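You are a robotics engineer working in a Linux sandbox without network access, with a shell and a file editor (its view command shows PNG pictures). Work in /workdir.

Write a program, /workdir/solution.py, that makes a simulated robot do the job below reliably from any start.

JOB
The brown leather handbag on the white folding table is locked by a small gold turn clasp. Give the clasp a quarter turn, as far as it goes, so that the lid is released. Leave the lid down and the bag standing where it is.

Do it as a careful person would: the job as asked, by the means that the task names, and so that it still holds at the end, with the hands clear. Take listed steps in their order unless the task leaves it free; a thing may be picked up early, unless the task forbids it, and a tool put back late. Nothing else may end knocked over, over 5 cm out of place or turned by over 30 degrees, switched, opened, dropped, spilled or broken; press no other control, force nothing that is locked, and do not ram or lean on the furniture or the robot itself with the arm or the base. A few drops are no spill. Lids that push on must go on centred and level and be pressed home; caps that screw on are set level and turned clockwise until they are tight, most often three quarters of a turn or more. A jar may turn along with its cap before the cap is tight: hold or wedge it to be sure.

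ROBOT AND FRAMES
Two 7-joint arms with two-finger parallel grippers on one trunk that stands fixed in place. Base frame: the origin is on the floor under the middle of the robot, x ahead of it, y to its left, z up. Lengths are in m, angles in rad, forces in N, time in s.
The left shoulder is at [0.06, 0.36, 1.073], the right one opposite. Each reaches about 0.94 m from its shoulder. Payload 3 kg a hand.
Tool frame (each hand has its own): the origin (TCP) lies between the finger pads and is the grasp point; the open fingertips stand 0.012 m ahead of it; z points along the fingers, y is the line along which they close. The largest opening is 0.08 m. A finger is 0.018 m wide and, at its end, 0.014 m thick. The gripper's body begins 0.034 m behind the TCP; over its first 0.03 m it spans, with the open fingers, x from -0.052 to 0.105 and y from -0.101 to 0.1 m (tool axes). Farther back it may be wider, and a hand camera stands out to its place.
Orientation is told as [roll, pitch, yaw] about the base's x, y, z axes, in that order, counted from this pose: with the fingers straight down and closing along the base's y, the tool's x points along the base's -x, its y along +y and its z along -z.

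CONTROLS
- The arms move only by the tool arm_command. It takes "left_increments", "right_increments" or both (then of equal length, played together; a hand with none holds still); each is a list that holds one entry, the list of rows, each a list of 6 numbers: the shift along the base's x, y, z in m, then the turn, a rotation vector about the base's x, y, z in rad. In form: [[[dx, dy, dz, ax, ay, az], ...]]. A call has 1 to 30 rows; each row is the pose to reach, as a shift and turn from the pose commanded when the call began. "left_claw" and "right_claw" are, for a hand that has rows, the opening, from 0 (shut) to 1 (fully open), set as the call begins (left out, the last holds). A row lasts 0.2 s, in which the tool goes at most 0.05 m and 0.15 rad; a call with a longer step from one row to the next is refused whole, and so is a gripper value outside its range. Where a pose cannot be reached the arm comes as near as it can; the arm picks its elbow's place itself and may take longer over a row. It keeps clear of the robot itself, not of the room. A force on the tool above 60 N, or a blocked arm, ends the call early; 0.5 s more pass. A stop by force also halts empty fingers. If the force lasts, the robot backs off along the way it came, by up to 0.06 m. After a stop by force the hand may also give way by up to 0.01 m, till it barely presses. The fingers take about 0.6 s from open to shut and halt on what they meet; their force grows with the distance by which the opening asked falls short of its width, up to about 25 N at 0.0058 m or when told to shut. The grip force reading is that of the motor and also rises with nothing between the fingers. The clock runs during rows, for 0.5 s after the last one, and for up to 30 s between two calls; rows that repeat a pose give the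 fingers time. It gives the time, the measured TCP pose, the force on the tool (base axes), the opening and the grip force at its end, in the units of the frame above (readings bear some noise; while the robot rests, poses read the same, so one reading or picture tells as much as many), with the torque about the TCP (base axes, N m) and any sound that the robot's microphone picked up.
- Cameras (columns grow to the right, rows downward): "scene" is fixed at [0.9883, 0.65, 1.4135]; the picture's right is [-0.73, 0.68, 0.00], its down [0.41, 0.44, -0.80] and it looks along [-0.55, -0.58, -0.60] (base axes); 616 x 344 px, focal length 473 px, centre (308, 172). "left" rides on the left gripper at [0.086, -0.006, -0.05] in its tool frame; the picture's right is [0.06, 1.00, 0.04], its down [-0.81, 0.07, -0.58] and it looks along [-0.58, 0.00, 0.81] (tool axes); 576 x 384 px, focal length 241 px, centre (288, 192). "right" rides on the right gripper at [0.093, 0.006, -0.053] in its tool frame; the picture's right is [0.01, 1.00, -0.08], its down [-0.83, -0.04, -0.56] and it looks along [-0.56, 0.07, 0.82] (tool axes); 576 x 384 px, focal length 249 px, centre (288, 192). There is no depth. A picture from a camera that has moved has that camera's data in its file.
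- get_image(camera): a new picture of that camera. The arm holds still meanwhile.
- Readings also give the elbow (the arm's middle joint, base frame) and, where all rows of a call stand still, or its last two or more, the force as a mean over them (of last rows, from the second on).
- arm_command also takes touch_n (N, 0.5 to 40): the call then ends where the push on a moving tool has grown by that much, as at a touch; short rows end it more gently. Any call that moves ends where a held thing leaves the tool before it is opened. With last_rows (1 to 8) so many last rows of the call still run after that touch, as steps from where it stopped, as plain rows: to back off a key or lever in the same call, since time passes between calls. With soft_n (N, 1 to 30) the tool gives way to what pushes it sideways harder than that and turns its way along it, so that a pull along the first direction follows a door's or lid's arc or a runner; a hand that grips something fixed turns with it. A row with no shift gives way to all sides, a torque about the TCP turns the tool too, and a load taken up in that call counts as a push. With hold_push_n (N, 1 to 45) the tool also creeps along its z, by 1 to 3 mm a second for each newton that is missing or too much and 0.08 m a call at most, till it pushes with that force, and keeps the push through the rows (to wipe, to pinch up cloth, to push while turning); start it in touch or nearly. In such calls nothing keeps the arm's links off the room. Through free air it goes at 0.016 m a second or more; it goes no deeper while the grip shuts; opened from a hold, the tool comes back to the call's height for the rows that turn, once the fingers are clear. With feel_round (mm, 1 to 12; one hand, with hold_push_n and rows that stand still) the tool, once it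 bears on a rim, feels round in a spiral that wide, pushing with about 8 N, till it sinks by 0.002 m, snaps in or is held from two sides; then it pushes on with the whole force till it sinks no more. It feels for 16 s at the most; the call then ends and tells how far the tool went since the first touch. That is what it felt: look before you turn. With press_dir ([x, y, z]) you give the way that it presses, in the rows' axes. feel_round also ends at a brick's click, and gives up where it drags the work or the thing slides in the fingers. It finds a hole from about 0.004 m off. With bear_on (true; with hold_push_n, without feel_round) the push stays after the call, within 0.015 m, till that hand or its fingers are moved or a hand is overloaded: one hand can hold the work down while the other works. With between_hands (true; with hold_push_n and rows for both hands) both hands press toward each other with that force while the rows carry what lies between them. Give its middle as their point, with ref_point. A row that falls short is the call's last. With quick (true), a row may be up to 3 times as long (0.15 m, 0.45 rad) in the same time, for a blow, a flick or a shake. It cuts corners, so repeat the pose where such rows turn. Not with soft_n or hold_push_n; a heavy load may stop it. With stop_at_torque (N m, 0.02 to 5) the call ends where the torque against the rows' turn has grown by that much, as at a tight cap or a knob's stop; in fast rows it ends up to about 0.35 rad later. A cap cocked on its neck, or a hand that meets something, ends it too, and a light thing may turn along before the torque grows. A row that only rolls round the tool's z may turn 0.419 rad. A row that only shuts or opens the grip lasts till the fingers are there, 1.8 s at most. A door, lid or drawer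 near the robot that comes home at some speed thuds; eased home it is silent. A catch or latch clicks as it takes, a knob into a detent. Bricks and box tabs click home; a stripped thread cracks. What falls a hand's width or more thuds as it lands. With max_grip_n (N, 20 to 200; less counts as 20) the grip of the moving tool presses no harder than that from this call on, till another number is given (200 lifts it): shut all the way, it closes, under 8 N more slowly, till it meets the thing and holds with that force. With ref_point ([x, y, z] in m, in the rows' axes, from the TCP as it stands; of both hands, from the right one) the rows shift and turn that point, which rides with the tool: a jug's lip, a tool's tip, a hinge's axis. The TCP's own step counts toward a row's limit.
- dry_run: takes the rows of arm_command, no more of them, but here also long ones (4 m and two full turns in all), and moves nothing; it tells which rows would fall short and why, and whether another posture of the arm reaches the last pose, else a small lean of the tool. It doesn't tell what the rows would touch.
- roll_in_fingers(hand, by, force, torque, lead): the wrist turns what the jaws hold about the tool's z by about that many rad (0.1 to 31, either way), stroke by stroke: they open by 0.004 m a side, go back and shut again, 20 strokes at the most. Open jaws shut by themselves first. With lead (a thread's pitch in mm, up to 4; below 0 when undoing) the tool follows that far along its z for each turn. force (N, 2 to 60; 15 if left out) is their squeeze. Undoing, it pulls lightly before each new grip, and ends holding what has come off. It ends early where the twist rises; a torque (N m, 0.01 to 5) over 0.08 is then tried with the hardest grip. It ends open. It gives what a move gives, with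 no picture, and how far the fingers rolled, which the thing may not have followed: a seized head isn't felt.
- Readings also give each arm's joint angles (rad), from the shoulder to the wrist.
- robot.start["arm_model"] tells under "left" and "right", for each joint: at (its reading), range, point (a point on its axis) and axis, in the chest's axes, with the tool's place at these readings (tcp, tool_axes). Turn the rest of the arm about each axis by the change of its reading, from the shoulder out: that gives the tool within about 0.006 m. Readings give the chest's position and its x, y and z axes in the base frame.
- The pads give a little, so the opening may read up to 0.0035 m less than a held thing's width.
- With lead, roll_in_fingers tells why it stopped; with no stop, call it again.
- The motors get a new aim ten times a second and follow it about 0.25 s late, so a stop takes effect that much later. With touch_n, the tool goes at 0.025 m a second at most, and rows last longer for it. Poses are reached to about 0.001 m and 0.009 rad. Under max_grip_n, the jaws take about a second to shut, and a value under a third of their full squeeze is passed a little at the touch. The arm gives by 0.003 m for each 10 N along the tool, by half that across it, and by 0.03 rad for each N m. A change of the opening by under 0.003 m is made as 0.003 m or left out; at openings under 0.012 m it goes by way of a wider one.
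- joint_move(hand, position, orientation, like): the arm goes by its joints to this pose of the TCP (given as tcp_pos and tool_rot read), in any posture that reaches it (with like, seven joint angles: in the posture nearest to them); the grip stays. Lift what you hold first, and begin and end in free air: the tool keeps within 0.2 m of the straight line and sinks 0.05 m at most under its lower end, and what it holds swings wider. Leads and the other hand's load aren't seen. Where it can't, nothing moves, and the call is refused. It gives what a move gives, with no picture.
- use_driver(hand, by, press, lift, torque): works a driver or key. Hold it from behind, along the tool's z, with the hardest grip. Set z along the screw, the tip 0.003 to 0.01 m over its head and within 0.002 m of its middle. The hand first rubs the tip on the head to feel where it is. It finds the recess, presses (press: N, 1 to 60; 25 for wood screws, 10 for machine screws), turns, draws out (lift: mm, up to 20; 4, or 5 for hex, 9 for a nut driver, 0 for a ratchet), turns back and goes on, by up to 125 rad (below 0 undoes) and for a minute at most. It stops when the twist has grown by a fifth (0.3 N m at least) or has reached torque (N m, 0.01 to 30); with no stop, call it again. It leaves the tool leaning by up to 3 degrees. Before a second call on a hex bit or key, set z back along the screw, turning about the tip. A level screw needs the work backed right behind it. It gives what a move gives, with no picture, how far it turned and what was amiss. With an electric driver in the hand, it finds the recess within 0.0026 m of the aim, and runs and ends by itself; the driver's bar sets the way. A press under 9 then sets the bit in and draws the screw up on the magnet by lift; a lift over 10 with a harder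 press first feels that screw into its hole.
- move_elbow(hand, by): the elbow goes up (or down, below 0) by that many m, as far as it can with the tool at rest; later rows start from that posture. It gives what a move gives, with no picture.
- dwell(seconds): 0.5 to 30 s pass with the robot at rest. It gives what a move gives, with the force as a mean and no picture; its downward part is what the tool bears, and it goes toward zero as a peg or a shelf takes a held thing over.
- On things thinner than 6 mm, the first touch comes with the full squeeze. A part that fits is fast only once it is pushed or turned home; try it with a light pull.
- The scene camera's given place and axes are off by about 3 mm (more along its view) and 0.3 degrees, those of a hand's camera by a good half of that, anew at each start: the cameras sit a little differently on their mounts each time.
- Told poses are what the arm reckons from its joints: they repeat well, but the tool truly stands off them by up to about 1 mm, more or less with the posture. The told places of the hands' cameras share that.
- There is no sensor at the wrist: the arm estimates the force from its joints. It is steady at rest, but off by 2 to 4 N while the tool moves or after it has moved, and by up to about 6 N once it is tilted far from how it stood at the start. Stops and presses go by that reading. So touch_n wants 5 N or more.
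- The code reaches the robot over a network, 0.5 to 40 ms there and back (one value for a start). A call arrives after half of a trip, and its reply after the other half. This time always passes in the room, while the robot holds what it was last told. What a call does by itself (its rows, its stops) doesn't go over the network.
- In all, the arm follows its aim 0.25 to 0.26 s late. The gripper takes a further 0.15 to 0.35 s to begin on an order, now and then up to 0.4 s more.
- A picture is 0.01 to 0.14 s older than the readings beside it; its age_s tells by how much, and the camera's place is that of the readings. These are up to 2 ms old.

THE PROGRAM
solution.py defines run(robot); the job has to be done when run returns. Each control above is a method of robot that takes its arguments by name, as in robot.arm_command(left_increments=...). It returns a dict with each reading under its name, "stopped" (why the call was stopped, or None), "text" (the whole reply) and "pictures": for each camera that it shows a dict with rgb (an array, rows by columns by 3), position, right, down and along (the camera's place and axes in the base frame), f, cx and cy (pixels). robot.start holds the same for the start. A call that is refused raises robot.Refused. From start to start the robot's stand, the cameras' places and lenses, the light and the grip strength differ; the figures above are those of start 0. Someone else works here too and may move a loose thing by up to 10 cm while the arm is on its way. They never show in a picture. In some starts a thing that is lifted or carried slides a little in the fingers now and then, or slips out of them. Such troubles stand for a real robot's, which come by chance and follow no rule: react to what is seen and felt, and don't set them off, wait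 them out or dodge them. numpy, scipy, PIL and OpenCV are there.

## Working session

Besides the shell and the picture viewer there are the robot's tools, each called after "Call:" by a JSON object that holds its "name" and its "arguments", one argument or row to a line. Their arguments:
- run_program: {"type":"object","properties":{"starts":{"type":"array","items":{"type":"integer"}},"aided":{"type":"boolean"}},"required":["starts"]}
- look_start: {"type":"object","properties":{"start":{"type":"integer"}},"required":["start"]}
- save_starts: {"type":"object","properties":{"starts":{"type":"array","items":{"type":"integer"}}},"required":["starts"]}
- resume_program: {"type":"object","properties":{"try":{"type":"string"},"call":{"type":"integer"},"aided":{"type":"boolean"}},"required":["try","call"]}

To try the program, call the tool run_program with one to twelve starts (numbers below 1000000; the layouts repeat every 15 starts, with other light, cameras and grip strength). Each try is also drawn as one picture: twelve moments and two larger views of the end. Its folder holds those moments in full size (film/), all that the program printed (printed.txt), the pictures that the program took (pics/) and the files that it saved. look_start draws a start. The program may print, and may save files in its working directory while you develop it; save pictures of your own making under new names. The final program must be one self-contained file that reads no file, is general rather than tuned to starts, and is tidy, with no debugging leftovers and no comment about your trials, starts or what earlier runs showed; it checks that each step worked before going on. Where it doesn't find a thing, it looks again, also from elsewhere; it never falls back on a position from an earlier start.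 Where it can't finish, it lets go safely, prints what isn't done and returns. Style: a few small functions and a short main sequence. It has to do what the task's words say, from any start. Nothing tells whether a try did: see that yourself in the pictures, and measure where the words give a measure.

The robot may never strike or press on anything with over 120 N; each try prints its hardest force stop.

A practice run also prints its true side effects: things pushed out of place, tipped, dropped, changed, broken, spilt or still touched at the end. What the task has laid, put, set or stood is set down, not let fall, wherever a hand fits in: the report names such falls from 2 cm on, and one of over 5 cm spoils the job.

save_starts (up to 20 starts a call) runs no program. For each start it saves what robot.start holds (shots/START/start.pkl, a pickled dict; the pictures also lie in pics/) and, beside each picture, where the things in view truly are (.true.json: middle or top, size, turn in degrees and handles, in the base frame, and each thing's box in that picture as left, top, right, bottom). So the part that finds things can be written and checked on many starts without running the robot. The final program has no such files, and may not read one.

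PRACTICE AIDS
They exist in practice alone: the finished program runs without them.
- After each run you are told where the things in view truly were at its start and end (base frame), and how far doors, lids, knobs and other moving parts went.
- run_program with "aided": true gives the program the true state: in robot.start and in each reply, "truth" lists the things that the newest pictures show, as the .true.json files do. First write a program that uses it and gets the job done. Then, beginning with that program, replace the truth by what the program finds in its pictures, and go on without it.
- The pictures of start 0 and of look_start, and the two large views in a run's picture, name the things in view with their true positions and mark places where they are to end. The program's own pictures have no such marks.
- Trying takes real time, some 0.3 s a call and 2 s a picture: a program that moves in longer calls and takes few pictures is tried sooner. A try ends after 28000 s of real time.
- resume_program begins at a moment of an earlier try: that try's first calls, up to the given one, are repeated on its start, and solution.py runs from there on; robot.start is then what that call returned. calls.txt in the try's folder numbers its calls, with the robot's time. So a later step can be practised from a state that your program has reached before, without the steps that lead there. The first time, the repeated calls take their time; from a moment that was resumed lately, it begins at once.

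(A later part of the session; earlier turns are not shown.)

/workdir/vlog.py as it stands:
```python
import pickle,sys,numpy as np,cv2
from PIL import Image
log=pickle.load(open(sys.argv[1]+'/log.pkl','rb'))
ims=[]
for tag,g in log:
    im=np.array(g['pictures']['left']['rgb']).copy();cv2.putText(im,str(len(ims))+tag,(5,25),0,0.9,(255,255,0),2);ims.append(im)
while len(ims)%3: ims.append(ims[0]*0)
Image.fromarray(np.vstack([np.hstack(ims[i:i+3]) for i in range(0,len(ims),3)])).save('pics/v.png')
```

View /workdir/pics/v.png

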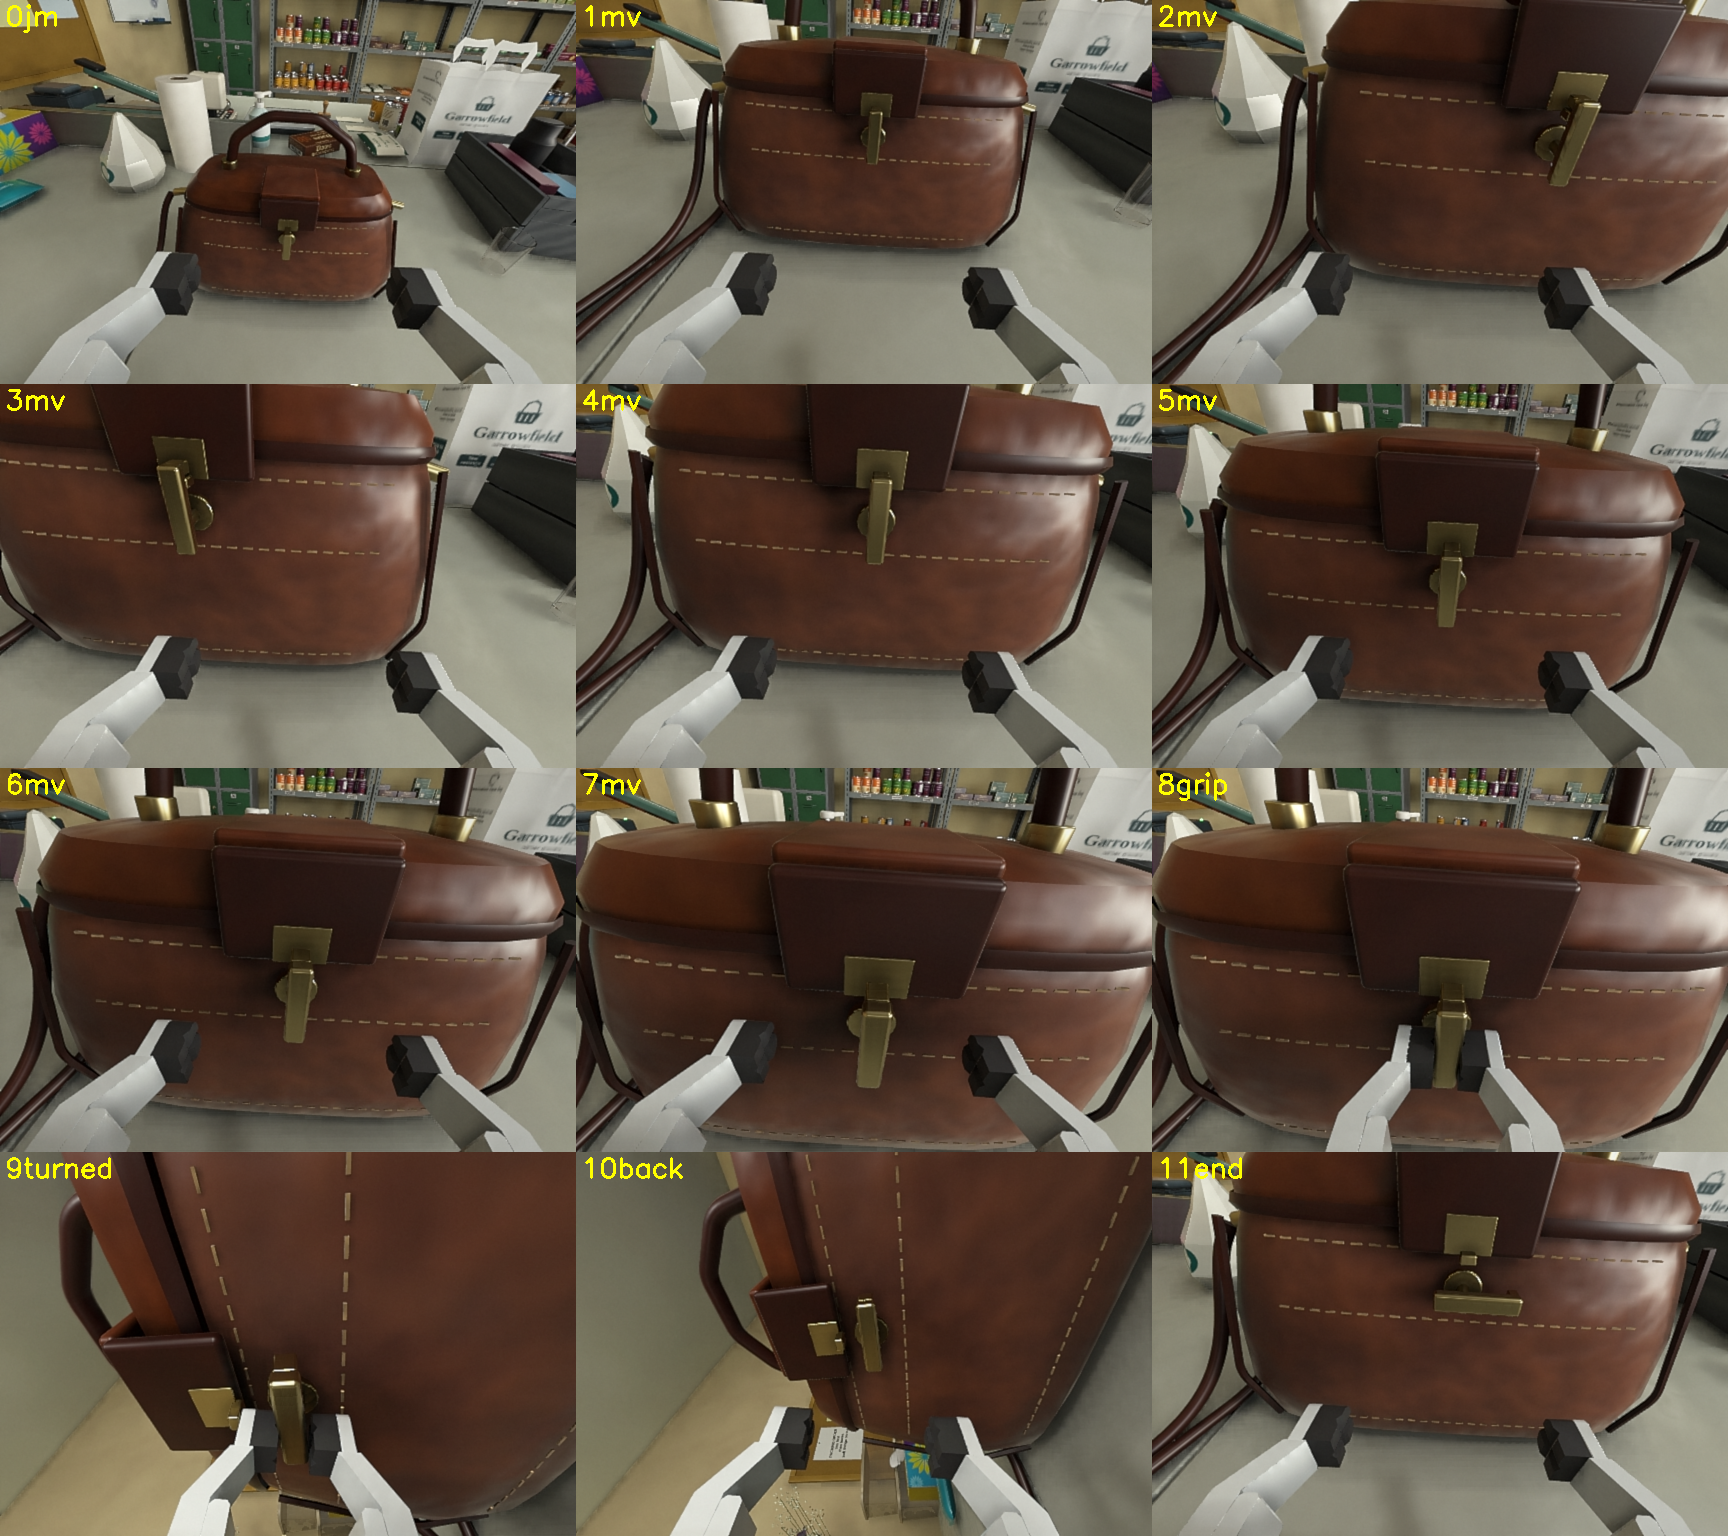

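```bash
cd /workdir; cat > tri.py <<'E'
import pickle,json,numpy as np
def ray(c,u,v):
    d=np.array(c['along'])+np.array(c['right'])*(u-c['cx'])/c['f']+np.array(c['down'])*(v-c['cy'])/c['f'];return np.array(c['position']),d/np.linalg.norm(d)
def meet(rays):
    A=sum(np.eye(3)-np.outer(d,d) for o,d in rays);b=sum((np.eye(3)-np.outer(d,d))@o for o,d in rays)
    p=np.linalg.solve(A,b);return p,[round(float(np.linalg.norm(np.cross(p-o,d))),4) for o,d in rays]
if __name__=='__main__':
    rays=[]
    for s,u,v in [(4,234,134),(5,588,296),(7,332,69),(3,318,78),(9,275,45),(10,308,92)]:
        c=pickle.load(open(f'shots/{s}/start.pkl','rb'))['pictures']['scene']
        t=json.load(open(f'shots/{s}/pics/000_scene.true.json'))['things'][0]
        a=np.array(t['axis']);R=np.c_[a,np.cross([0,0,1],a),[0,0,1]]
        o,d=ray(c,u,v);rays.append((R.T@(o-t['pivot']),R.T@d))
    print(meet(rays))
E
python3 tri.py
cat > solution.py <<'E'
import numpy as np, pickle, warnings
warnings.simplefilter('ignore')
from scipy.spatial.transform import Rotation as Rot
np.set_printoptions(precision=4,suppress=True,linewidth=200)
R0=np.diag([-1.,1,-1])
def pose(r): return np.array(r['left_tcp_pos']),Rot.from_euler('xyz',r['left_tool_rot']).as_matrix()@R0
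def show(tag,r):
    R=pose(r)[1]
    print(tag,r['clock'],r['left_tcp_pos'],'roll %.1f'%np.degrees(np.arctan2(-R[2,1],R[2,0])),'F',r['left_contact_force'],'T',r['left_torque'],'w',r['left_gripper_width'],r['stopped'], [(t['now'],t['pivot']) for t in r.get('truth',[]) if 'clasp' in t['name']],r['left_joint angles'],file=open('out.txt','a'))
def move(robot,r,p,R,step=0.03,**kw):
    p0,Ra=pose(r);d=np.r_[p-p0,Rot.from_matrix(R@Ra.T).as_rotvec()]
    n=int(max(np.linalg.norm(d[:3])/step,np.linalg.norm(d[3:])/0.14))+1
    return robot.arm_command(left_increments=[[list(d*min(i+1,n)/n) for i in range(n+1)]],**kw)
def run(robot):
    r=robot.start;log=[]
    def pic(tag):
        g=robot.get_image(camera='left');g['r']={k:v for k,v in r.items() if k!='pictures'};log.append((tag,g));return g
    c=[t for t in r['truth'] if 'clasp' in t['name']][0]
    up=np.array([0,0,1.]);L=np.array([[0,0,1.],[0,-1,0],[1,0,0]])
    r=robot.joint_move(hand='left',position=[0.6,0.27,1.1],orientation=list(Rot.from_matrix(L@R0).as_euler('xyz')),like=[0.75,0.95,-0.63,1.7,-2.72,0.84,0.24])
    show('jm',r);g=pic('jm')
    r=move(robot,r,np.array([0.6,0.15,1.07]),L);show('s2',r);g=pic('s2')
    for back,h,roll,pitch in [(0.15,0.05,0,0),(0.07,-0.01,-55,0),(0.07,-0.02,0,0),(0.07,-0.01,55,0),(0.07,0.02,80,35),(0.08,0.0,0,30),(0.07,0.02,-70,35),(0.05,0,0,0),(0.0145,0,0,0)]:
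        c=([t for t in g['truth'] if 'clasp' in t['name']]+[c])[0]
        a=np.array(c['axis']);a/=np.linalg.norm(a);piv=np.array(c['pivot'])
        R=np.c_[up,np.cross(a,up),a]
        Rv=Rot.from_rotvec(np.cross(up,a)*np.radians(pitch)).as_matrix()@Rot.from_rotvec(a*np.radians(roll)).as_matrix()@R
        r=move(robot,r,piv-back*a+h*up,Rv);show('mv',r);g=pic('mv')
    r=robot.arm_command(left_increments=[[[0]*6]*3],left_claw=0);show('grip',r);pic('grip')
    for i in range(4):
        r=robot.arm_command(left_increments=[[[0,0,0]+list(a*0.095*min(k+1,4)) for k in range(6)]]);show('turn',r)
    for i in range(4):
        r=robot.arm_command(left_increments=[[[0,0,0]+list(a*0.035) for k in range(3)]]);show('turn',r)
    pic('turned')
    r=robot.arm_command(left_increments=[[[0]*6]*3],left_claw=0.22);show('open',r)
    p,Rn=pose(r)
    r=move(robot,r,p-0.05*a,Rn);show('back',r);pic('back')
    r=move(robot,r,p-0.06*a-0.02*up,R,left_claw=1);show('back',r);pic('end')
    Rv=Rot.from_rotvec(np.cross(up,a)*np.radians(45)).as_matrix()@R
    r=move(robot,r,piv-0.05*a+0.05*up,Rv);show('top',r);pic('top')
    pickle.dump(log,open('log.pkl','wb'))
E
```

```text
(array([-0.57159675,  0.34357412,  0.03568522]), [0.0174, 0.0142, 0.007, 0.0208, 0.0038, 0.0333])
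```

Call:
{"name": "run_program", "arguments": {
  "starts": [0,1,2,3,5,7,9,13],
  "aided": true
}}

```text
start 0: the program ran to its end; ended at 46 s after 40 calls; force stops 0; side effects: none; picture: runs/005_start0/film.png
truly, at the start (base frame, m): handbag turn clasp middle [0.83, 0.237, 0.889], turned to 0.0 degrees (shut 0.0, open 90.0); shoulder strap middle [0.764, 0.458, 0.76]
truly, at the end (base frame, m): handbag turn clasp middle [0.829, 0.229, 0.882], turned to 90.0 degrees (shut 0.0, open 90.0); handbag lid middle [0.912, 0.234, 0.933], turned to -0.0 degrees (shut 0.0, open 105.0); leather handbag middle [0.914, 0.234, 0.824], turned -91.0 degrees; shoulder strap middle [0.764, 0.458, 0.759]
truly, parts that move: handbag turn clasp turns from 0 (shut) to 90 (open) degrees: 0 at the start, 0 to 90 on the way, 90 at the end; handbag lid turns from 0 (shut) to 105 (open) degrees: -0 at the start, -0 to -0 on the way, -0 at the end

start 1: the program ran to its end; ended at 46 s after 40 calls; force stops 0; side effects: none; picture: runs/005_start1/film.png
truly, at the start (base frame, m): handbag turn clasp middle [0.838, 0.175, 0.893], turned to 0.0 degrees (shut 0.0, open 90.0)
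truly, at the end (base frame, m): handbag turn clasp middle [0.837, 0.167, 0.886], turned to 90.0 degrees (shut 0.0, open 90.0); handbag lid middle [0.92, 0.168, 0.937], turned to -0.0 degrees (shut 0.0, open 105.0); leather handbag middle [0.923, 0.168, 0.828], turned -95.0 degrees; shoulder strap middle [0.808, 0.422, 0.764]
truly, parts that move: handbag turn clasp turns from 0 (shut) to 90 (open) degrees: 0 at the start, 0 to 90 on the way, 90 at the end; handbag lid turns from 0 (shut) to 105 (open) degrees: -0 at the start, -0 to -0 on the way, -0 at the end

start 2: the program ran to its end; ended at 47 s after 40 calls; force stops 0; side effects: none; picture: runs/005_start2/film.png
truly, at the start (base frame, m): handbag turn clasp middle [0.797, 0.244, 0.883], turned to 0.0 degrees (shut 0.0, open 90.0); handbag lid middle [0.88, 0.243, 0.927], turned to -0.0 degrees (shut 0.0, open 105.0); small glass middle [0.901, -0.173, 0.772], turned -1.0 degrees; leather handbag middle [0.883, 0.243, 0.818], turned -91.0 degrees
truly, at the end (base frame, m): handbag turn clasp middle [0.797, 0.237, 0.876], turned to 90.0 degrees (shut 0.0, open 90.0); handbag lid middle [0.879, 0.243, 0.927], turned to -0.0 degrees (shut 0.0, open 105.0); leather handbag middle [0.882, 0.243, 0.818], turned -91.0 degrees; shoulder strap middle [0.736, 0.495, 0.753]; small glass middle [0.901, -0.173, 0.772], turned -1.0 degrees
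truly, parts that move: handbag turn clasp turns from 0 (shut) to 90 (open) degrees: 0 at the start, 0 to 90 on the way, 90 at the end; handbag lid turns from 0 (shut) to 105 (open) degrees: -0 at the start, -0 to 0.1 on the way, -0 at the end

start 3: the program ran to its end; ended at 45 s after 40 calls; force stops 0; side effects: none; picture: runs/005_start3/film.png
truly, at the start (base frame, m): handbag turn clasp middle [0.842, 0.259, 0.897], turned to 0.0 degrees (shut 0.0, open 90.0); computer mouse middle [0.514, 0.688, 0.759], turned -90.0 degrees
truly, at the end (base frame, m): handbag turn clasp middle [0.842, 0.251, 0.889], turned to 90.0 degrees (shut 0.0, open 90.0); handbag lid middle [0.924, 0.258, 0.94], turned to -0.0 degrees (shut 0.0, open 105.0); leather handbag middle [0.927, 0.258, 0.831], turned -90.0 degrees; shoulder strap middle [0.813, 0.527, 0.769]
truly, parts that move: handbag turn clasp turns from 0 (shut) to 90 (open) degrees: 0 at the start, 0 to 90 on the way, 90 at the end; handbag lid turns from 0 (shut) to 105 (open) degrees: -0 at the start, -0 to -0 on the way, -0 at the end

start 5: the program ran to its end; ended at 47 s after 40 calls; force stops 0; side effects: none; picture: runs/005_start5/film.png
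truly, at the start (base frame, m): handbag turn clasp middle [0.8, 0.305, 0.889], turned to 0.0 degrees (shut 0.0, open 90.0)
truly, at the end (base frame, m): handbag turn clasp middle [0.8, 0.297, 0.882], turned to 90.0 degrees (shut 0.0, open 90.0); handbag lid middle [0.882, 0.31, 0.933], turned to -0.0 degrees (shut 0.0, open 105.0); leather handbag middle [0.885, 0.311, 0.823], turned -86.0 degrees; shoulder strap middle [0.74, 0.531, 0.759]
truly, parts that move: handbag turn clasp turns from 0 (shut) to 90 (open) degrees: 0 at the start, 0 to 90 on the way, 90 at the end; handbag lid turns from 0 (shut) to 105 (open) degrees: -0 at the start, -0 to -0 on the way, -0 at the end

start 7: the program ran to its end; ended at 48 s after 40 calls; force stops 0; side effects: none; picture: runs/005_start7/film.png
truly, at the start (base frame, m): handbag turn clasp middle [0.829, 0.206, 0.894], turned to 0.0 degrees (shut 0.0, open 90.0); computer mouse middle [0.527, 0.623, 0.755], turned -64.0 degrees
truly, at the end (base frame, m): handbag turn clasp middle [0.828, 0.201, 0.886], turned to 90.0 degrees (shut 0.0, open 90.0); handbag lid middle [0.911, 0.202, 0.937], turned to -0.0 degrees (shut 0.0, open 105.0); leather handbag middle [0.913, 0.202, 0.828], turned -94.0 degrees; shoulder strap middle [0.786, 0.47, 0.764]
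truly, parts that move: handbag turn clasp turns from 0 (shut) to 90 (open) degrees: 0 at the start, 0 to 90 on the way, 90 at the end; handbag lid turns from 0 (shut) to 105 (open) degrees: -0 at the start, -0 to 3.2 on the way, -0 at the end

start 9: the program ran to its end; ended at 46 s after 40 calls; force stops 0; side effects: none; picture: runs/005_start9/film.png
truly, at the start (base frame, m): handbag turn clasp middle [0.758, 0.313, 0.892], turned to 0.0 degrees (shut 0.0, open 90.0); computer mouse middle [0.406, 0.688, 0.754], turned -57.0 degrees; shoulder strap middle [0.722, 0.566, 0.761]; enter key middle [0.349, 0.756, 0.748], slid to -0.0 (shut 0.0, open 0.003); handbag lid middle [0.841, 0.318, 0.935], turned to -0.0 degrees (shut 0.0, open 105.0)
truly, at the end (base frame, m): handbag turn clasp middle [0.758, 0.304, 0.884], turned to 90.0 degrees (shut 0.0, open 90.0); handbag lid middle [0.84, 0.317, 0.935], turned to -0.0 degrees (shut 0.0, open 105.0); leather handbag middle [0.843, 0.317, 0.826], turned -86.0 degrees; shoulder strap middle [0.721, 0.566, 0.761]
truly, parts that move: handbag turn clasp turns from 0 (shut) to 90 (open) degrees: 0 at the start, 0 to 90 on the way, 90 at the end; enter key slides from 0 (shut) to 3 (open) mm: -0 at the start, -0 to -0 on the way, -0 at the end; handbag lid turns from 0 (shut) to 105 (open) degrees: -0 at the start, -0 to -0 on the way, -0 at the end

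start 13: the program ran to its end; ended at 45 s after 40 calls; force stops 0; side effects: none; picture: runs/005_start13/film.png
truly, at the start (base frame, m): handbag turn clasp middle [0.769, 0.32, 0.886], turned to 0.0 degrees (shut 0.0, open 90.0); computer mouse middle [0.416, 0.694, 0.747], turned -57.0 degrees
truly, at the end (base frame, m): handbag turn clasp middle [0.769, 0.312, 0.878], turned to 90.0 degrees (shut 0.0, open 90.0); handbag lid middle [0.851, 0.325, 0.929], turned to -0.0 degrees (shut 0.0, open 105.0); leather handbag middle [0.853, 0.325, 0.82], turned -86.0 degrees; shoulder strap middle [0.705, 0.587, 0.756]
truly, parts that move: handbag turn clasp turns from 0 (shut) to 90 (open) degrees: 0 at the start, 0 to 90 on the way, 90 at the end; handbag lid turns from 0 (shut) to 105 (open) degrees: -0 at the start, -0 to 0.1 on the way, -0 at the end
```

```bash
cd /workdir; cat runs/005_start7/out.txt | cut -c1-220; echo; grep -E 'grip|turn|open' runs/005_start13/out.txt | cut -c1-150;  python3 vlog.py runs/005_start7
```

```text
jm 4.5 [0.6, 0.2699, 1.0996] roll -0.1 F [-3.9, -5.4, -4.8] T [0.04, -0.31, 0.55] w 0.08 None [(0.0, [0.834, 0.206, 0.886])] [0.213, -0.222, 0.0, 2.578, -2.847, 0.803, -0.206]
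s2 6.4 [0.5999, 0.1499, 1.0705] roll 0.1 F [-3.7, -3.3, -5.0] T [0.02, -0.45, 0.33] w 0.08 None [(0.0, [0.834, 0.206, 0.886])] [0.332, -0.049, 0.159, 2.491, -2.529, 0.965, -0.375]
mv 8.5 [0.6846, 0.2171, 0.9359] roll -0.2 F [-2.7, -4.9, -4.0] T [-0.09, -0.16, 0.67] w 0.08 None [(0.0, [0.834, 0.206, 0.886])] [0.738, 0.431, -0.445, 2.3, -2.857, 1.091, 0.058]
mv 10.7 [0.7639, 0.2108, 0.8754] roll -54.9 F [-3.0, -5.1, -6.0] T [0.01, -0.41, 0.56] w 0.08 None [(0.0, [0.834, 0.206, 0.886])] [0.559, 0.719, -0.312, 1.969, -2.859, 1.061, 1.026]
mv 12.8 [0.7643, 0.2107, 0.8667] roll 0.1 F [-2.8, -3.9, -3.4] T [0.09, -0.22, 0.47] w 0.08 None [(0.0, [0.834, 0.206, 0.886])] [0.759, 0.803, -0.517, 1.946, -2.796, 1.018, 0.194]
mv 15.0 [0.7641, 0.2109, 0.8758] roll 55.0 F [-2.4, -5.9, -6.1] T [0.03, -0.44, 0.68] w 0.08 None [(0.0, [0.834, 0.206, 0.886])] [0.998, 0.922, -0.768, 1.939, -2.728, 0.944, -0.588]
mv 16.2 [0.7645, 0.2099, 0.8838] roll 60.8 F [-3.4, -3.6, -4.3] T [0.03, -0.4, 0.34] w 0.08 None [(0.0, [0.834, 0.206, 0.886])] [1.166, 1.038, -0.979, 1.894, -2.857, 0.688, -0.419]
mv 18.8 [0.7543, 0.2127, 0.886] roll -0.0 F [-3.8, -6.0, -2.8] T [0.22, -0.29, 0.6] w 0.08 None [(0.0, [0.834, 0.206, 0.886])] [0.403, 0.621, -0.211, 1.763, -2.857, 0.272, -0.087]
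mv 21.4 [0.7641, 0.2103, 0.9065] roll -69.6 F [-3.2, -6.3, -1.9] T [0.4, -0.11, 0.58] w 0.08 None [(0.0, [0.834, 0.206, 0.886])] [0.072, 0.611, 0.103, 1.714, -2.505, 0.183, 0.59]
mv 24.1 [0.7832, 0.2094, 0.8855] roll -0.2 F [-5.2, -3.3, -5.0] T [-0.03, -0.29, 0.3] w 0.08 None [(0.0, [0.834, 0.206, 0.886])] [0.571, 0.74, -0.344, 1.895, -2.857, 0.995, 0.082]
mv 25.3 [0.8201, 0.2075, 0.8862] roll -0.0 F [-3.8, -4.9, -4.6] T [0.1, -0.35, 0.5] w 0.08 None [(0.0, [0.834, 0.206, 0.886])] [0.536, 0.819, -0.337, 1.738, -2.854, 0.923, 0.075]
grip 27.3 [0.8199, 0.2071, 0.886] roll 0.0 F [-3.8, -6.2, -4.3] T [0.12, -0.14, 0.4] w 0.0099 None [(0.1, [0.834, 0.206, 0.886])] [0.536, 0.82, -0.337, 1.738, -2.855, 0.925, 0.075]
turn 29.1 [0.8198, 0.207, 0.886] roll 21.5 F [-5.8, -7.8, -5.2] T [-0.09, -0.44, 0.58] w 0.0099 None [(21.6, [0.834, 0.207, 0.886])] [0.62, 0.845, -0.433, 1.733, -2.834, 0.902, -0.243]
turn 30.8 [0.8198, 0.2069, 0.8857] roll 43.5 F [-5.8, -8.6, -5.3] T [-0.02, -0.36, 0.67] w 0.0099 None [(43.5, [0.834, 0.207, 0.886])] [0.707, 0.881, -0.531, 1.728, -2.805, 0.883, -0.562]
turn 32.5 [0.8197, 0.2074, 0.8857] roll 65.5 F [-4.3, -5.7, -4.6] T [0.02, -0.23, 0.64] w 0.0099 None [(65.6, [0.834, 0.208, 0.887])] [0.794, 0.927, -0.632, 1.721, -2.777, 0.855, -0.876]
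turn 34.2 [0.8198, 0.2075, 0.8855] roll 87.2 F [-6.0, -4.7, -3.3] T [0.08, -0.09, 0.6] w 0.0099 None [(87.2, [0.834, 0.208, 0.887])] [0.88, 0.988, -0.733, 1.712, -2.747, 0.827, -1.175]
turn 35.4 [0.8196, 0.2074, 0.885] roll 89.0 F [-5.3, -5.9, -3.5] T [0.01, -0.2, 0.62] w 0.0099 None [(89.0, [0.834, 0.208, 0.887])] [0.887, 0.993, -0.742, 1.714, -2.744, 0.827, -1.199]
turn 36.5 [0.8198, 0.2074, 0.8852] roll 90.3 F [-5.0, -4.7, -4.3] T [-0.51, -0.13, 0.62] w 0.0099 None [(90.0, [0.834, 0.208, 0.887])] [0.892, 0.998, -0.749, 1.712, -2.74, 0.826, -1.218]
turn 38.4 [0.8199, 0.2073, 0.8853] roll 92.2 F [-3.4, -4.9, -4.3] T [-0.68, -0.1, 0.5] w 0.0102 None [(90.0, [0.834, 0.208, 0.887])] [0.899, 1.002, -0.757, 1.71, -2.74, 0.819, -1.244]
turn 39.5 [0.8203, 0.2074, 0.8857] roll 94.0 F [-3.5, -3.7, -3.8] T [-0.73, -0.12, 0.37] w 0.0109 None [(90.0, [0.834, 0.208, 0.887])] [0.906, 1.009, -0.766, 1.709, -2.735, 0.819, -1.269]
open 41.6 [0.8206, 0.2074, 0.8861] roll 95.2 F [-2.9, -5.1, -4.3] T [-0.09, -0.26, 0.42] w 0.0179 None [(90.0, [0.833, 0.208, 0.886])] [0.909, 1.012, -0.771, 1.707, -2.735, 0.815, -1.285]
back 42.8 [0.7702, 0.2109, 0.8861] roll 95.2 F [-3.6, -5.6, -4.2] T [0.0, -0.29, 0.61] w 0.0179 None [(90.0, [0.833, 0.208, 0.886])] [1.014, 0.923, -0.796, 1.923, -2.733, 0.915, -1.276]
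back 45.9 [0.7612, 0.2118, 0.8661] roll 0.0 F [-2.8, -3.5, -3.8] T [-0.05, -0.08, 0.27] w 0.0797 None [(90.0, [0.833, 0.208, 0.886])] [0.618, 0.75, -0.37, 1.969, -2.847, 1.063, 0.113]
top 47.8 [0.7655, 0.2115, 0.8822] roll -0.0 F [-2.7, -5.3, -5.0] T [0.04, -0.18, 0.59] w 0.0797 None [(90.0, [0.833, 0.208, 0.886])] [1.009, 0.878, -0.812, 1.885, -2.857, 0.675, 0.431]

grip 27.2 [0.7594, 0.32, 0.8777] roll 0.0 F [-4.9, -0.1, 1.9] T [0.09, 0.02, -0.43] w 0.0097 None [(0.0, [0.774, 0.321, 0.879])] [0.564, 0.716, -0.464
turn 28.9 [0.7593, 0.3201, 0.8776] roll 21.5 F [-4.3, 3.7, 1.9] T [-0.09, 0.16, -0.27] w 0.0097 None [(21.4, [0.774, 0.321, 0.878])] [0.648, 0.749, -0
turn 30.6 [0.7592, 0.3199, 0.8777] roll 43.5 F [-1.7, 3.7, 3.2] T [-0.03, 0.29, -0.38] w 0.0097 None [(43.4, [0.774, 0.321, 0.878])] [0.752, 0.801, -0
turn 32.3 [0.7591, 0.3197, 0.8775] roll 65.1 F [-4.7, 3.6, 2.2] T [-0.21, -0.11, -0.32] w 0.0097 None [(65.0, [0.774, 0.321, 0.879])] [0.841, 0.859, -
turn 34.0 [0.759, 0.3196, 0.8776] roll 87.0 F [-5.2, 1.0, 2.6] T [-0.08, -0.28, 0.02] w 0.0097 None [(86.9, [0.774, 0.321, 0.879])] [0.93, 0.93, -0.82
turn 35.1 [0.7592, 0.3197, 0.8778] roll 88.6 F [-5.0, 2.8, 1.7] T [-0.12, -0.13, -0.05] w 0.0095 None [(88.5, [0.774, 0.321, 0.879])] [0.935, 0.935, -
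turn 36.2 [0.7591, 0.32, 0.8777] roll 90.2 F [-5.1, 2.9, 3.3] T [-0.5, -0.1, -0.32] w 0.0095 None [(90.0, [0.774, 0.321, 0.879])] [0.942, 0.942, -0.84
turn 37.3 [0.7592, 0.3201, 0.8778] roll 90.9 F [-2.8, 4.1, 2.5] T [-1.26, -0.07, -0.16] w 0.0095 None [(90.0, [0.774, 0.321, 0.879])] [0.944, 0.944, -
turn 38.4 [0.7589, 0.3198, 0.878] roll 92.9 F [-3.7, 4.5, 2.6] T [-1.33, -0.16, -0.17] w 0.0102 None [(90.0, [0.774, 0.321, 0.879])] [0.955, 0.949, -0
open 39.7 [0.759, 0.3194, 0.8772] roll 95.1 F [-3.7, 3.1, 0.9] T [0.11, 0.17, -0.22] w 0.0172 None [(90.0, [0.774, 0.32, 0.879])] [0.962, 0.96, -0.86,
```

View /workdir/pics/v.png

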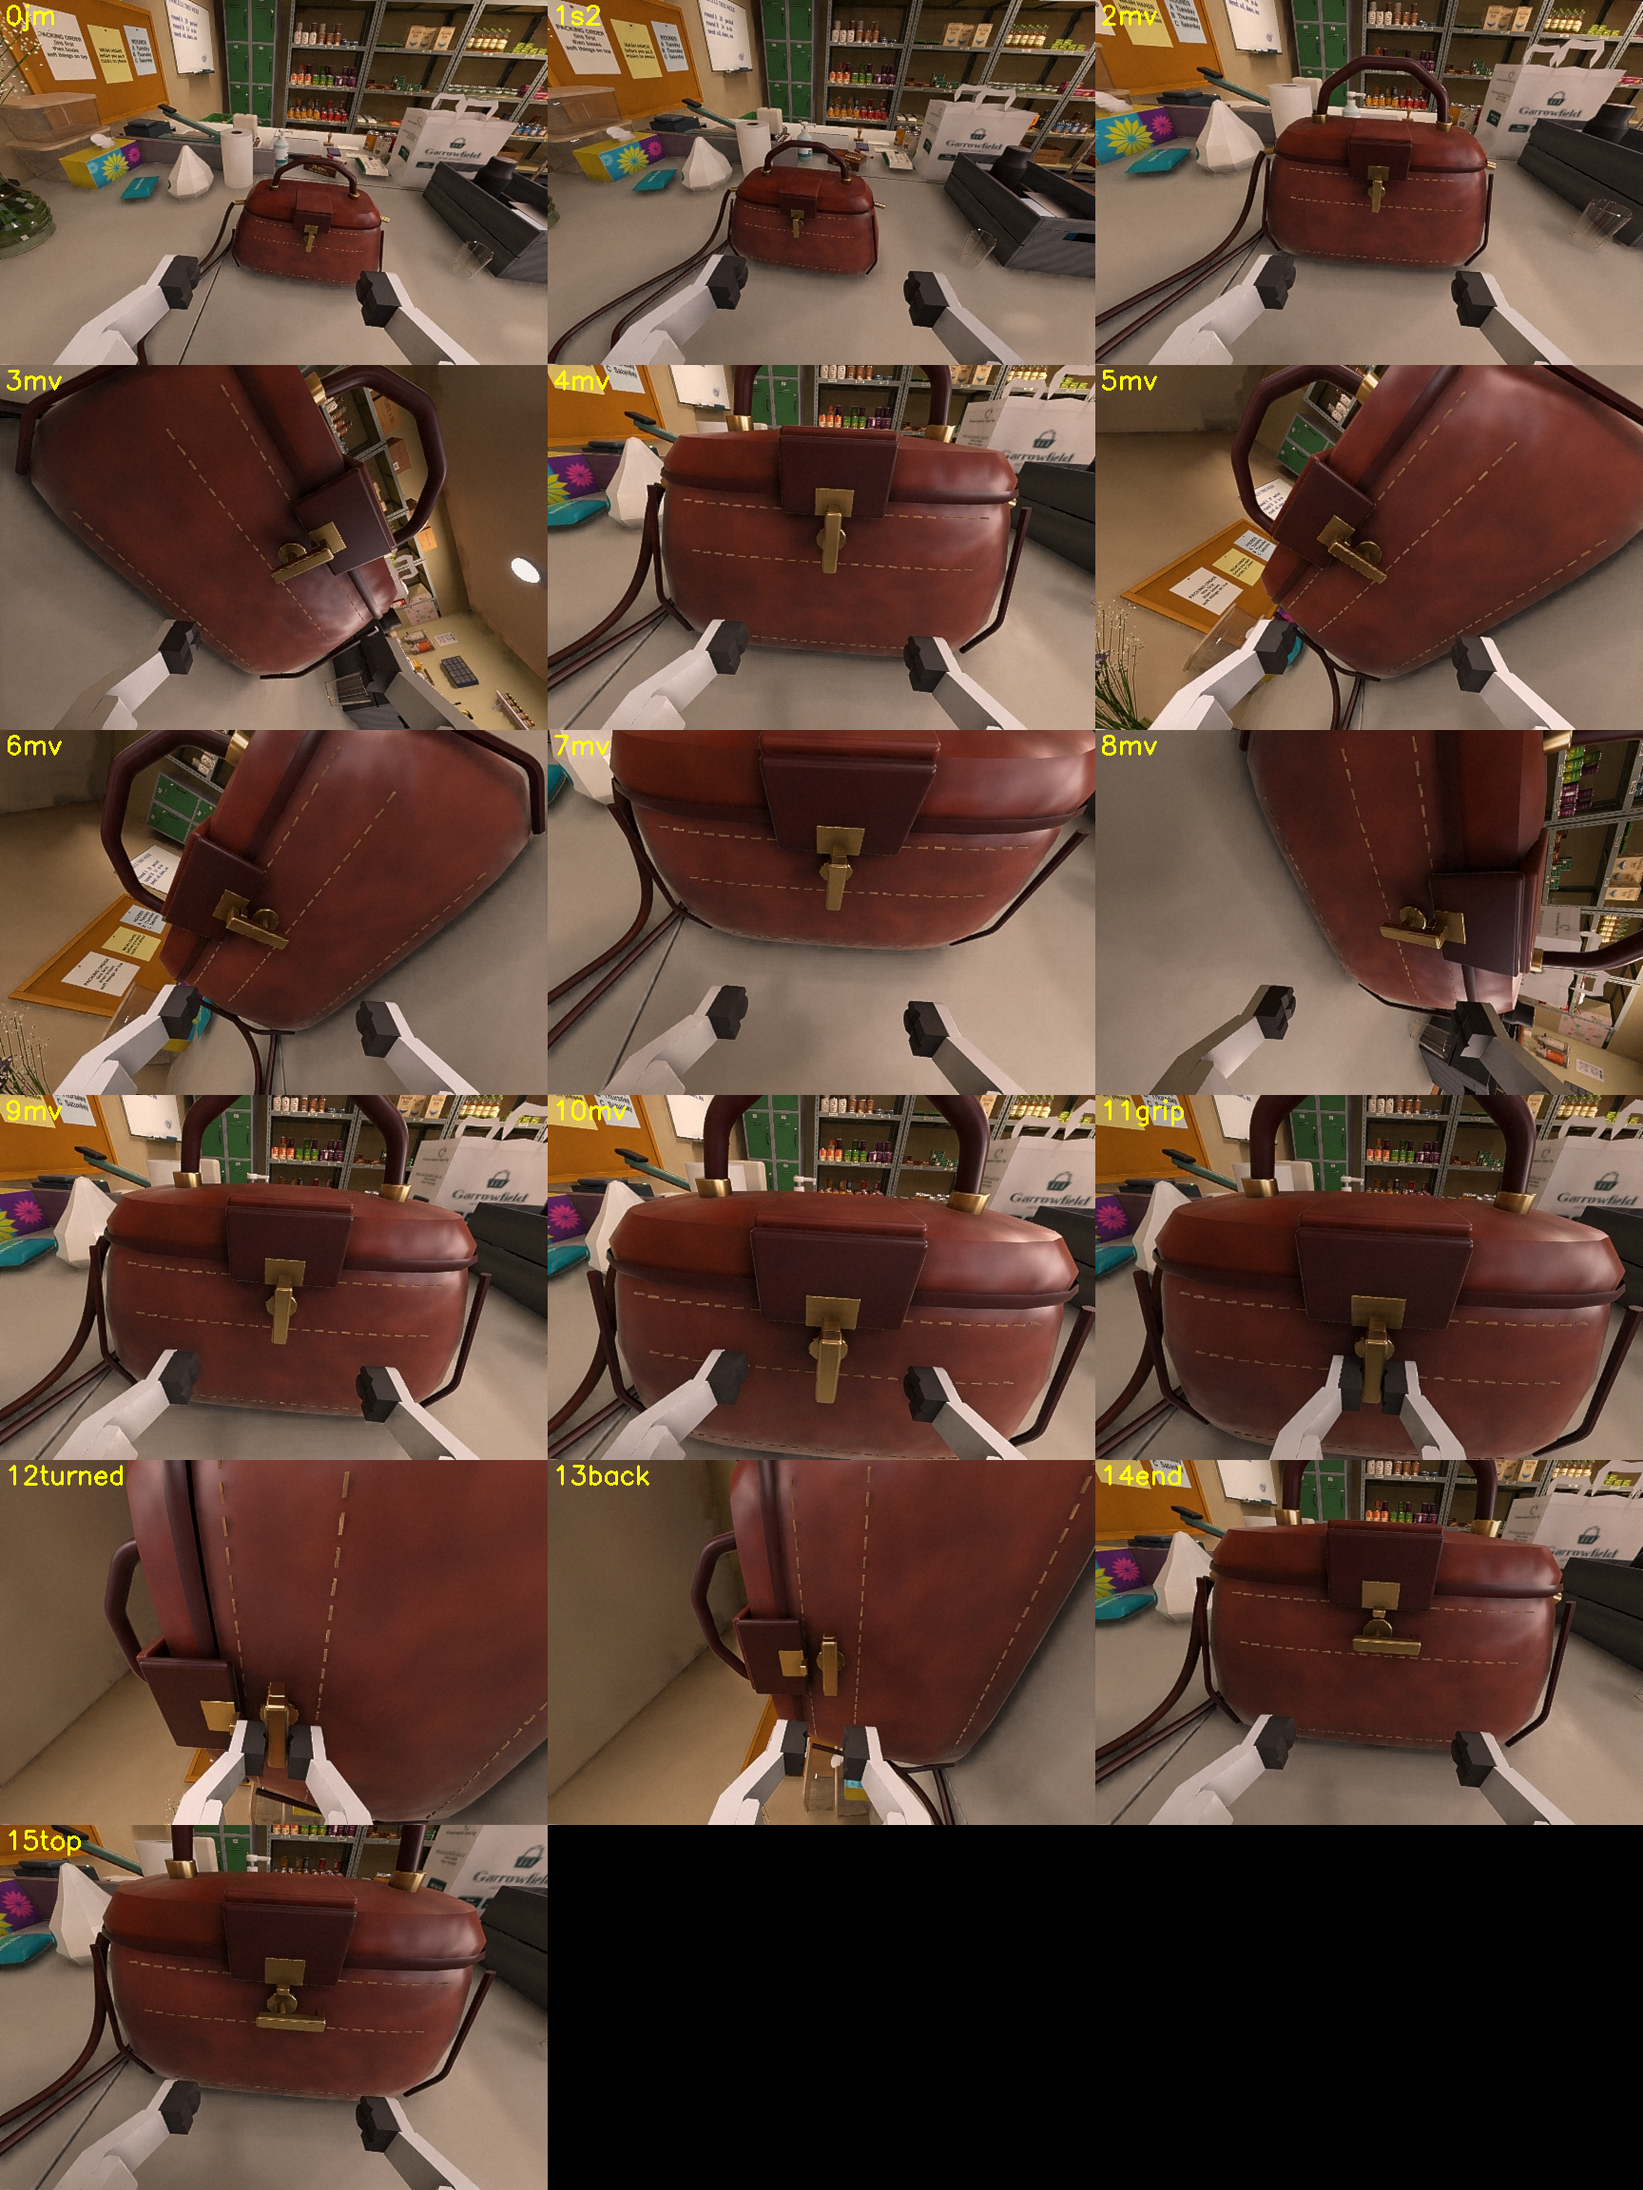

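```bash
cd /workdir; cat > data.py <<'E'
import pickle,numpy as np,cv2
def load(run):
    log=pickle.load(open(run+'/log.pkl','rb'))
    views=[g['pictures']['left'] for t,g in log]
    tr=[([t for t in g['truth'] if 'clasp' in t['name']]+[None])[0] for t,g in log]
    return log,views,tr
def proj(c,P):
    d=np.atleast_2d(P)-c['position'];z=d@c['along']
    return np.c_[c['cx']+c['f']*(d@c['right'])/z,c['cy']+c['f']*(d@c['down'])/z]
E
cat > zoom2.py <<'E'
from data import *
from PIL import Image
tiles=[]
for s in [0,9,13]:
    log,v,tr=load(f'runs/005_start{s}')
    for i in [3,4,5,8,14]:
        c=proj(v[i],np.array(tr[i]['pivot'])+[0,0,.01])[0]
        im=cv2.getRectSubPix(np.array(v[i]['rgb']),(120,120),tuple(np.round(c)+.5))
        tiles.append(cv2.resize(im,None,fx=3,fy=3,interpolation=cv2.INTER_CUBIC))
Image.fromarray(np.vstack([np.hstack(tiles[i:i+5]) for i in range(0,15,5)])).save('pics/z.png')
E
python3 zoom2.py
```

```text
(no output)
```

View /workdir/pics/z.png

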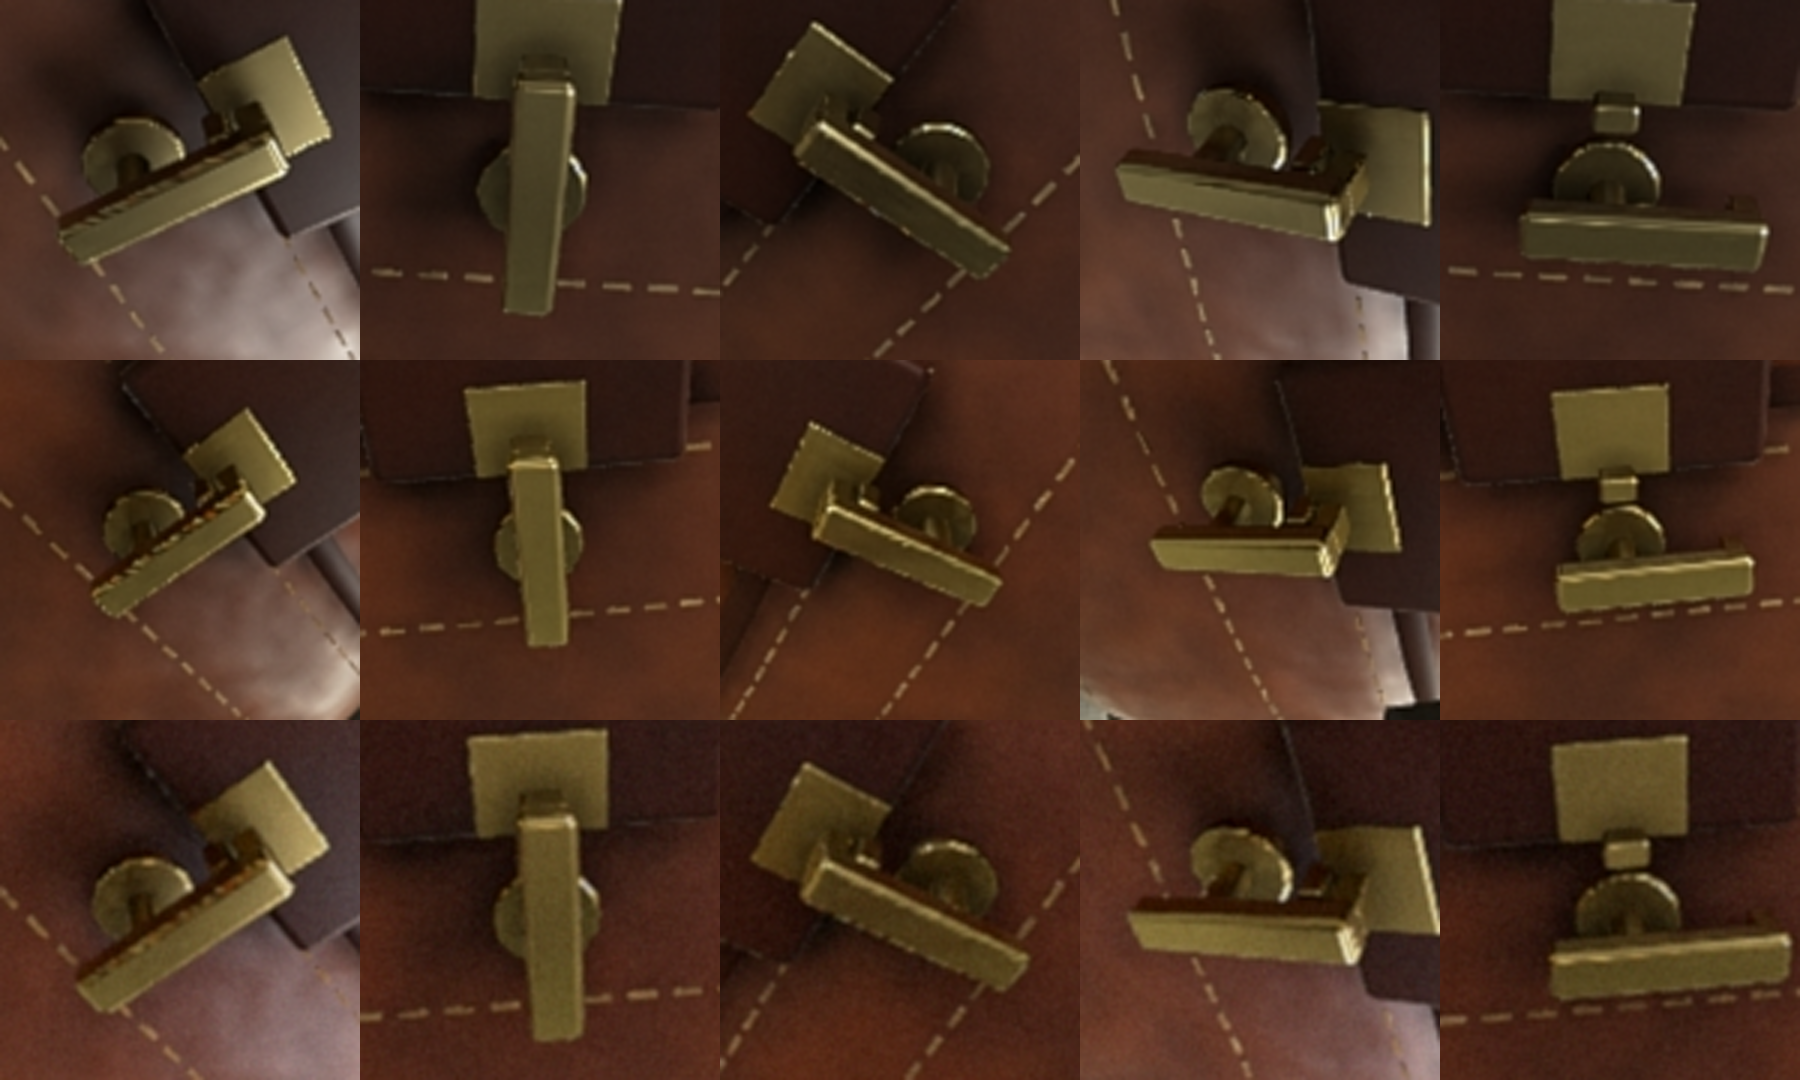

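```bash
cd /workdir; cat > t2.py <<'E'
from data import *
from tri import ray,meet
from PIL import Image
log,v,tr=load('runs/005_start0')
t=tr[3];a=np.array(t['axis']);R=np.c_[a,np.cross([0,0,1],a),[0,0,1]]
idx=[3,4,5,8,14]
def P(pts):
    rays=[]
    for x,y in pts:
        i=idx[x//360];x%=360
        c=np.round(proj(v[i],np.array(tr[i]['pivot'])+[0,0,.01])[0])+.5
        rays.append(ray(v[i],c[0]+(x+.5)/3-60,c[1]+(y+.5)/3-60))
    p,e=meet(rays);return np.round(1000*R.T@(p-t['pivot']),1),e
print('plate top +y',P([(289,38),(750,115),(1430,111)]))
print('plate top -y',P([(331,137),(815,23),(1430,225)]))
print('plate bot +y',P([(199,82),(475,97),(1320,101)]))
print('bar top front',P([(279,157),(545,90),(812,140),(1332,222)]))
print('bar bot front',P([(72,250),(528,314),(995,264),(1120,185)]))
print('disc',P([(133,163),(532,192),(943,168),(1237,133)]))
print('pin front top -y corner',P([(868,132),(1638,112)]))
tiles=[]
for s in [0,1,2,3,5,7,9,13]:
    log,v,tr=load(f'runs/005_start{s}')
    row=[]
    for i in [0,3,8]:
        c=proj(v[i],np.array(tr[i]['pivot'])+[0,0,.01])[0]
        im=cv2.getRectSubPix(np.array(v[i]['rgb']),(130,110),tuple(np.round(c)+.5))
        f=cv2.GaussianBlur(im.astype(np.float32),(0,0),0.7);r,g,b=f.transpose(2,0,1)
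        y=(g-0.5*r-0.5*b)/(f.mean(2)+12)
        row+=[im,cv2.applyColorMap(np.clip(128+y*400,0,255).astype(np.uint8),cv2.COLORMAP_JET)[...,::-1]]
    tiles.append(np.hstack(row))
Image.fromarray(cv2.resize(np.vstack(tiles),None,fx=2,fy=2)).save('pics/z.png')
E
python3 t2.py
```

```text
plate top +y (array([ 8.3, 12. , 38.8]), [0.0005, 0.0002, 0.0007])
plate top -y (array([  8.4, -12. ,  38.4]), [0.0002, 0.0005, 0.0006])
plate bot +y (array([ 7.9, 12.7, 21. ]), [0.0003, 0.0004, 0.0007])
bar top front (array([-8. , -0.1, 28.4]), [0.0005, 0.0007, 0.0006, 0.001])
bar bot front (array([ -8.3,   0.2, -14.7]), [0.0006, 0.0002, 0.0008, 0.0015])
disc (array([13.5,  0.1,  0.1]), [0.0002, 0.0008, 0.0005, 0.0009])
pin front top -y corner (array([ 1.9, -3.7, 20.7]), [0.0009, 0.0009])
```

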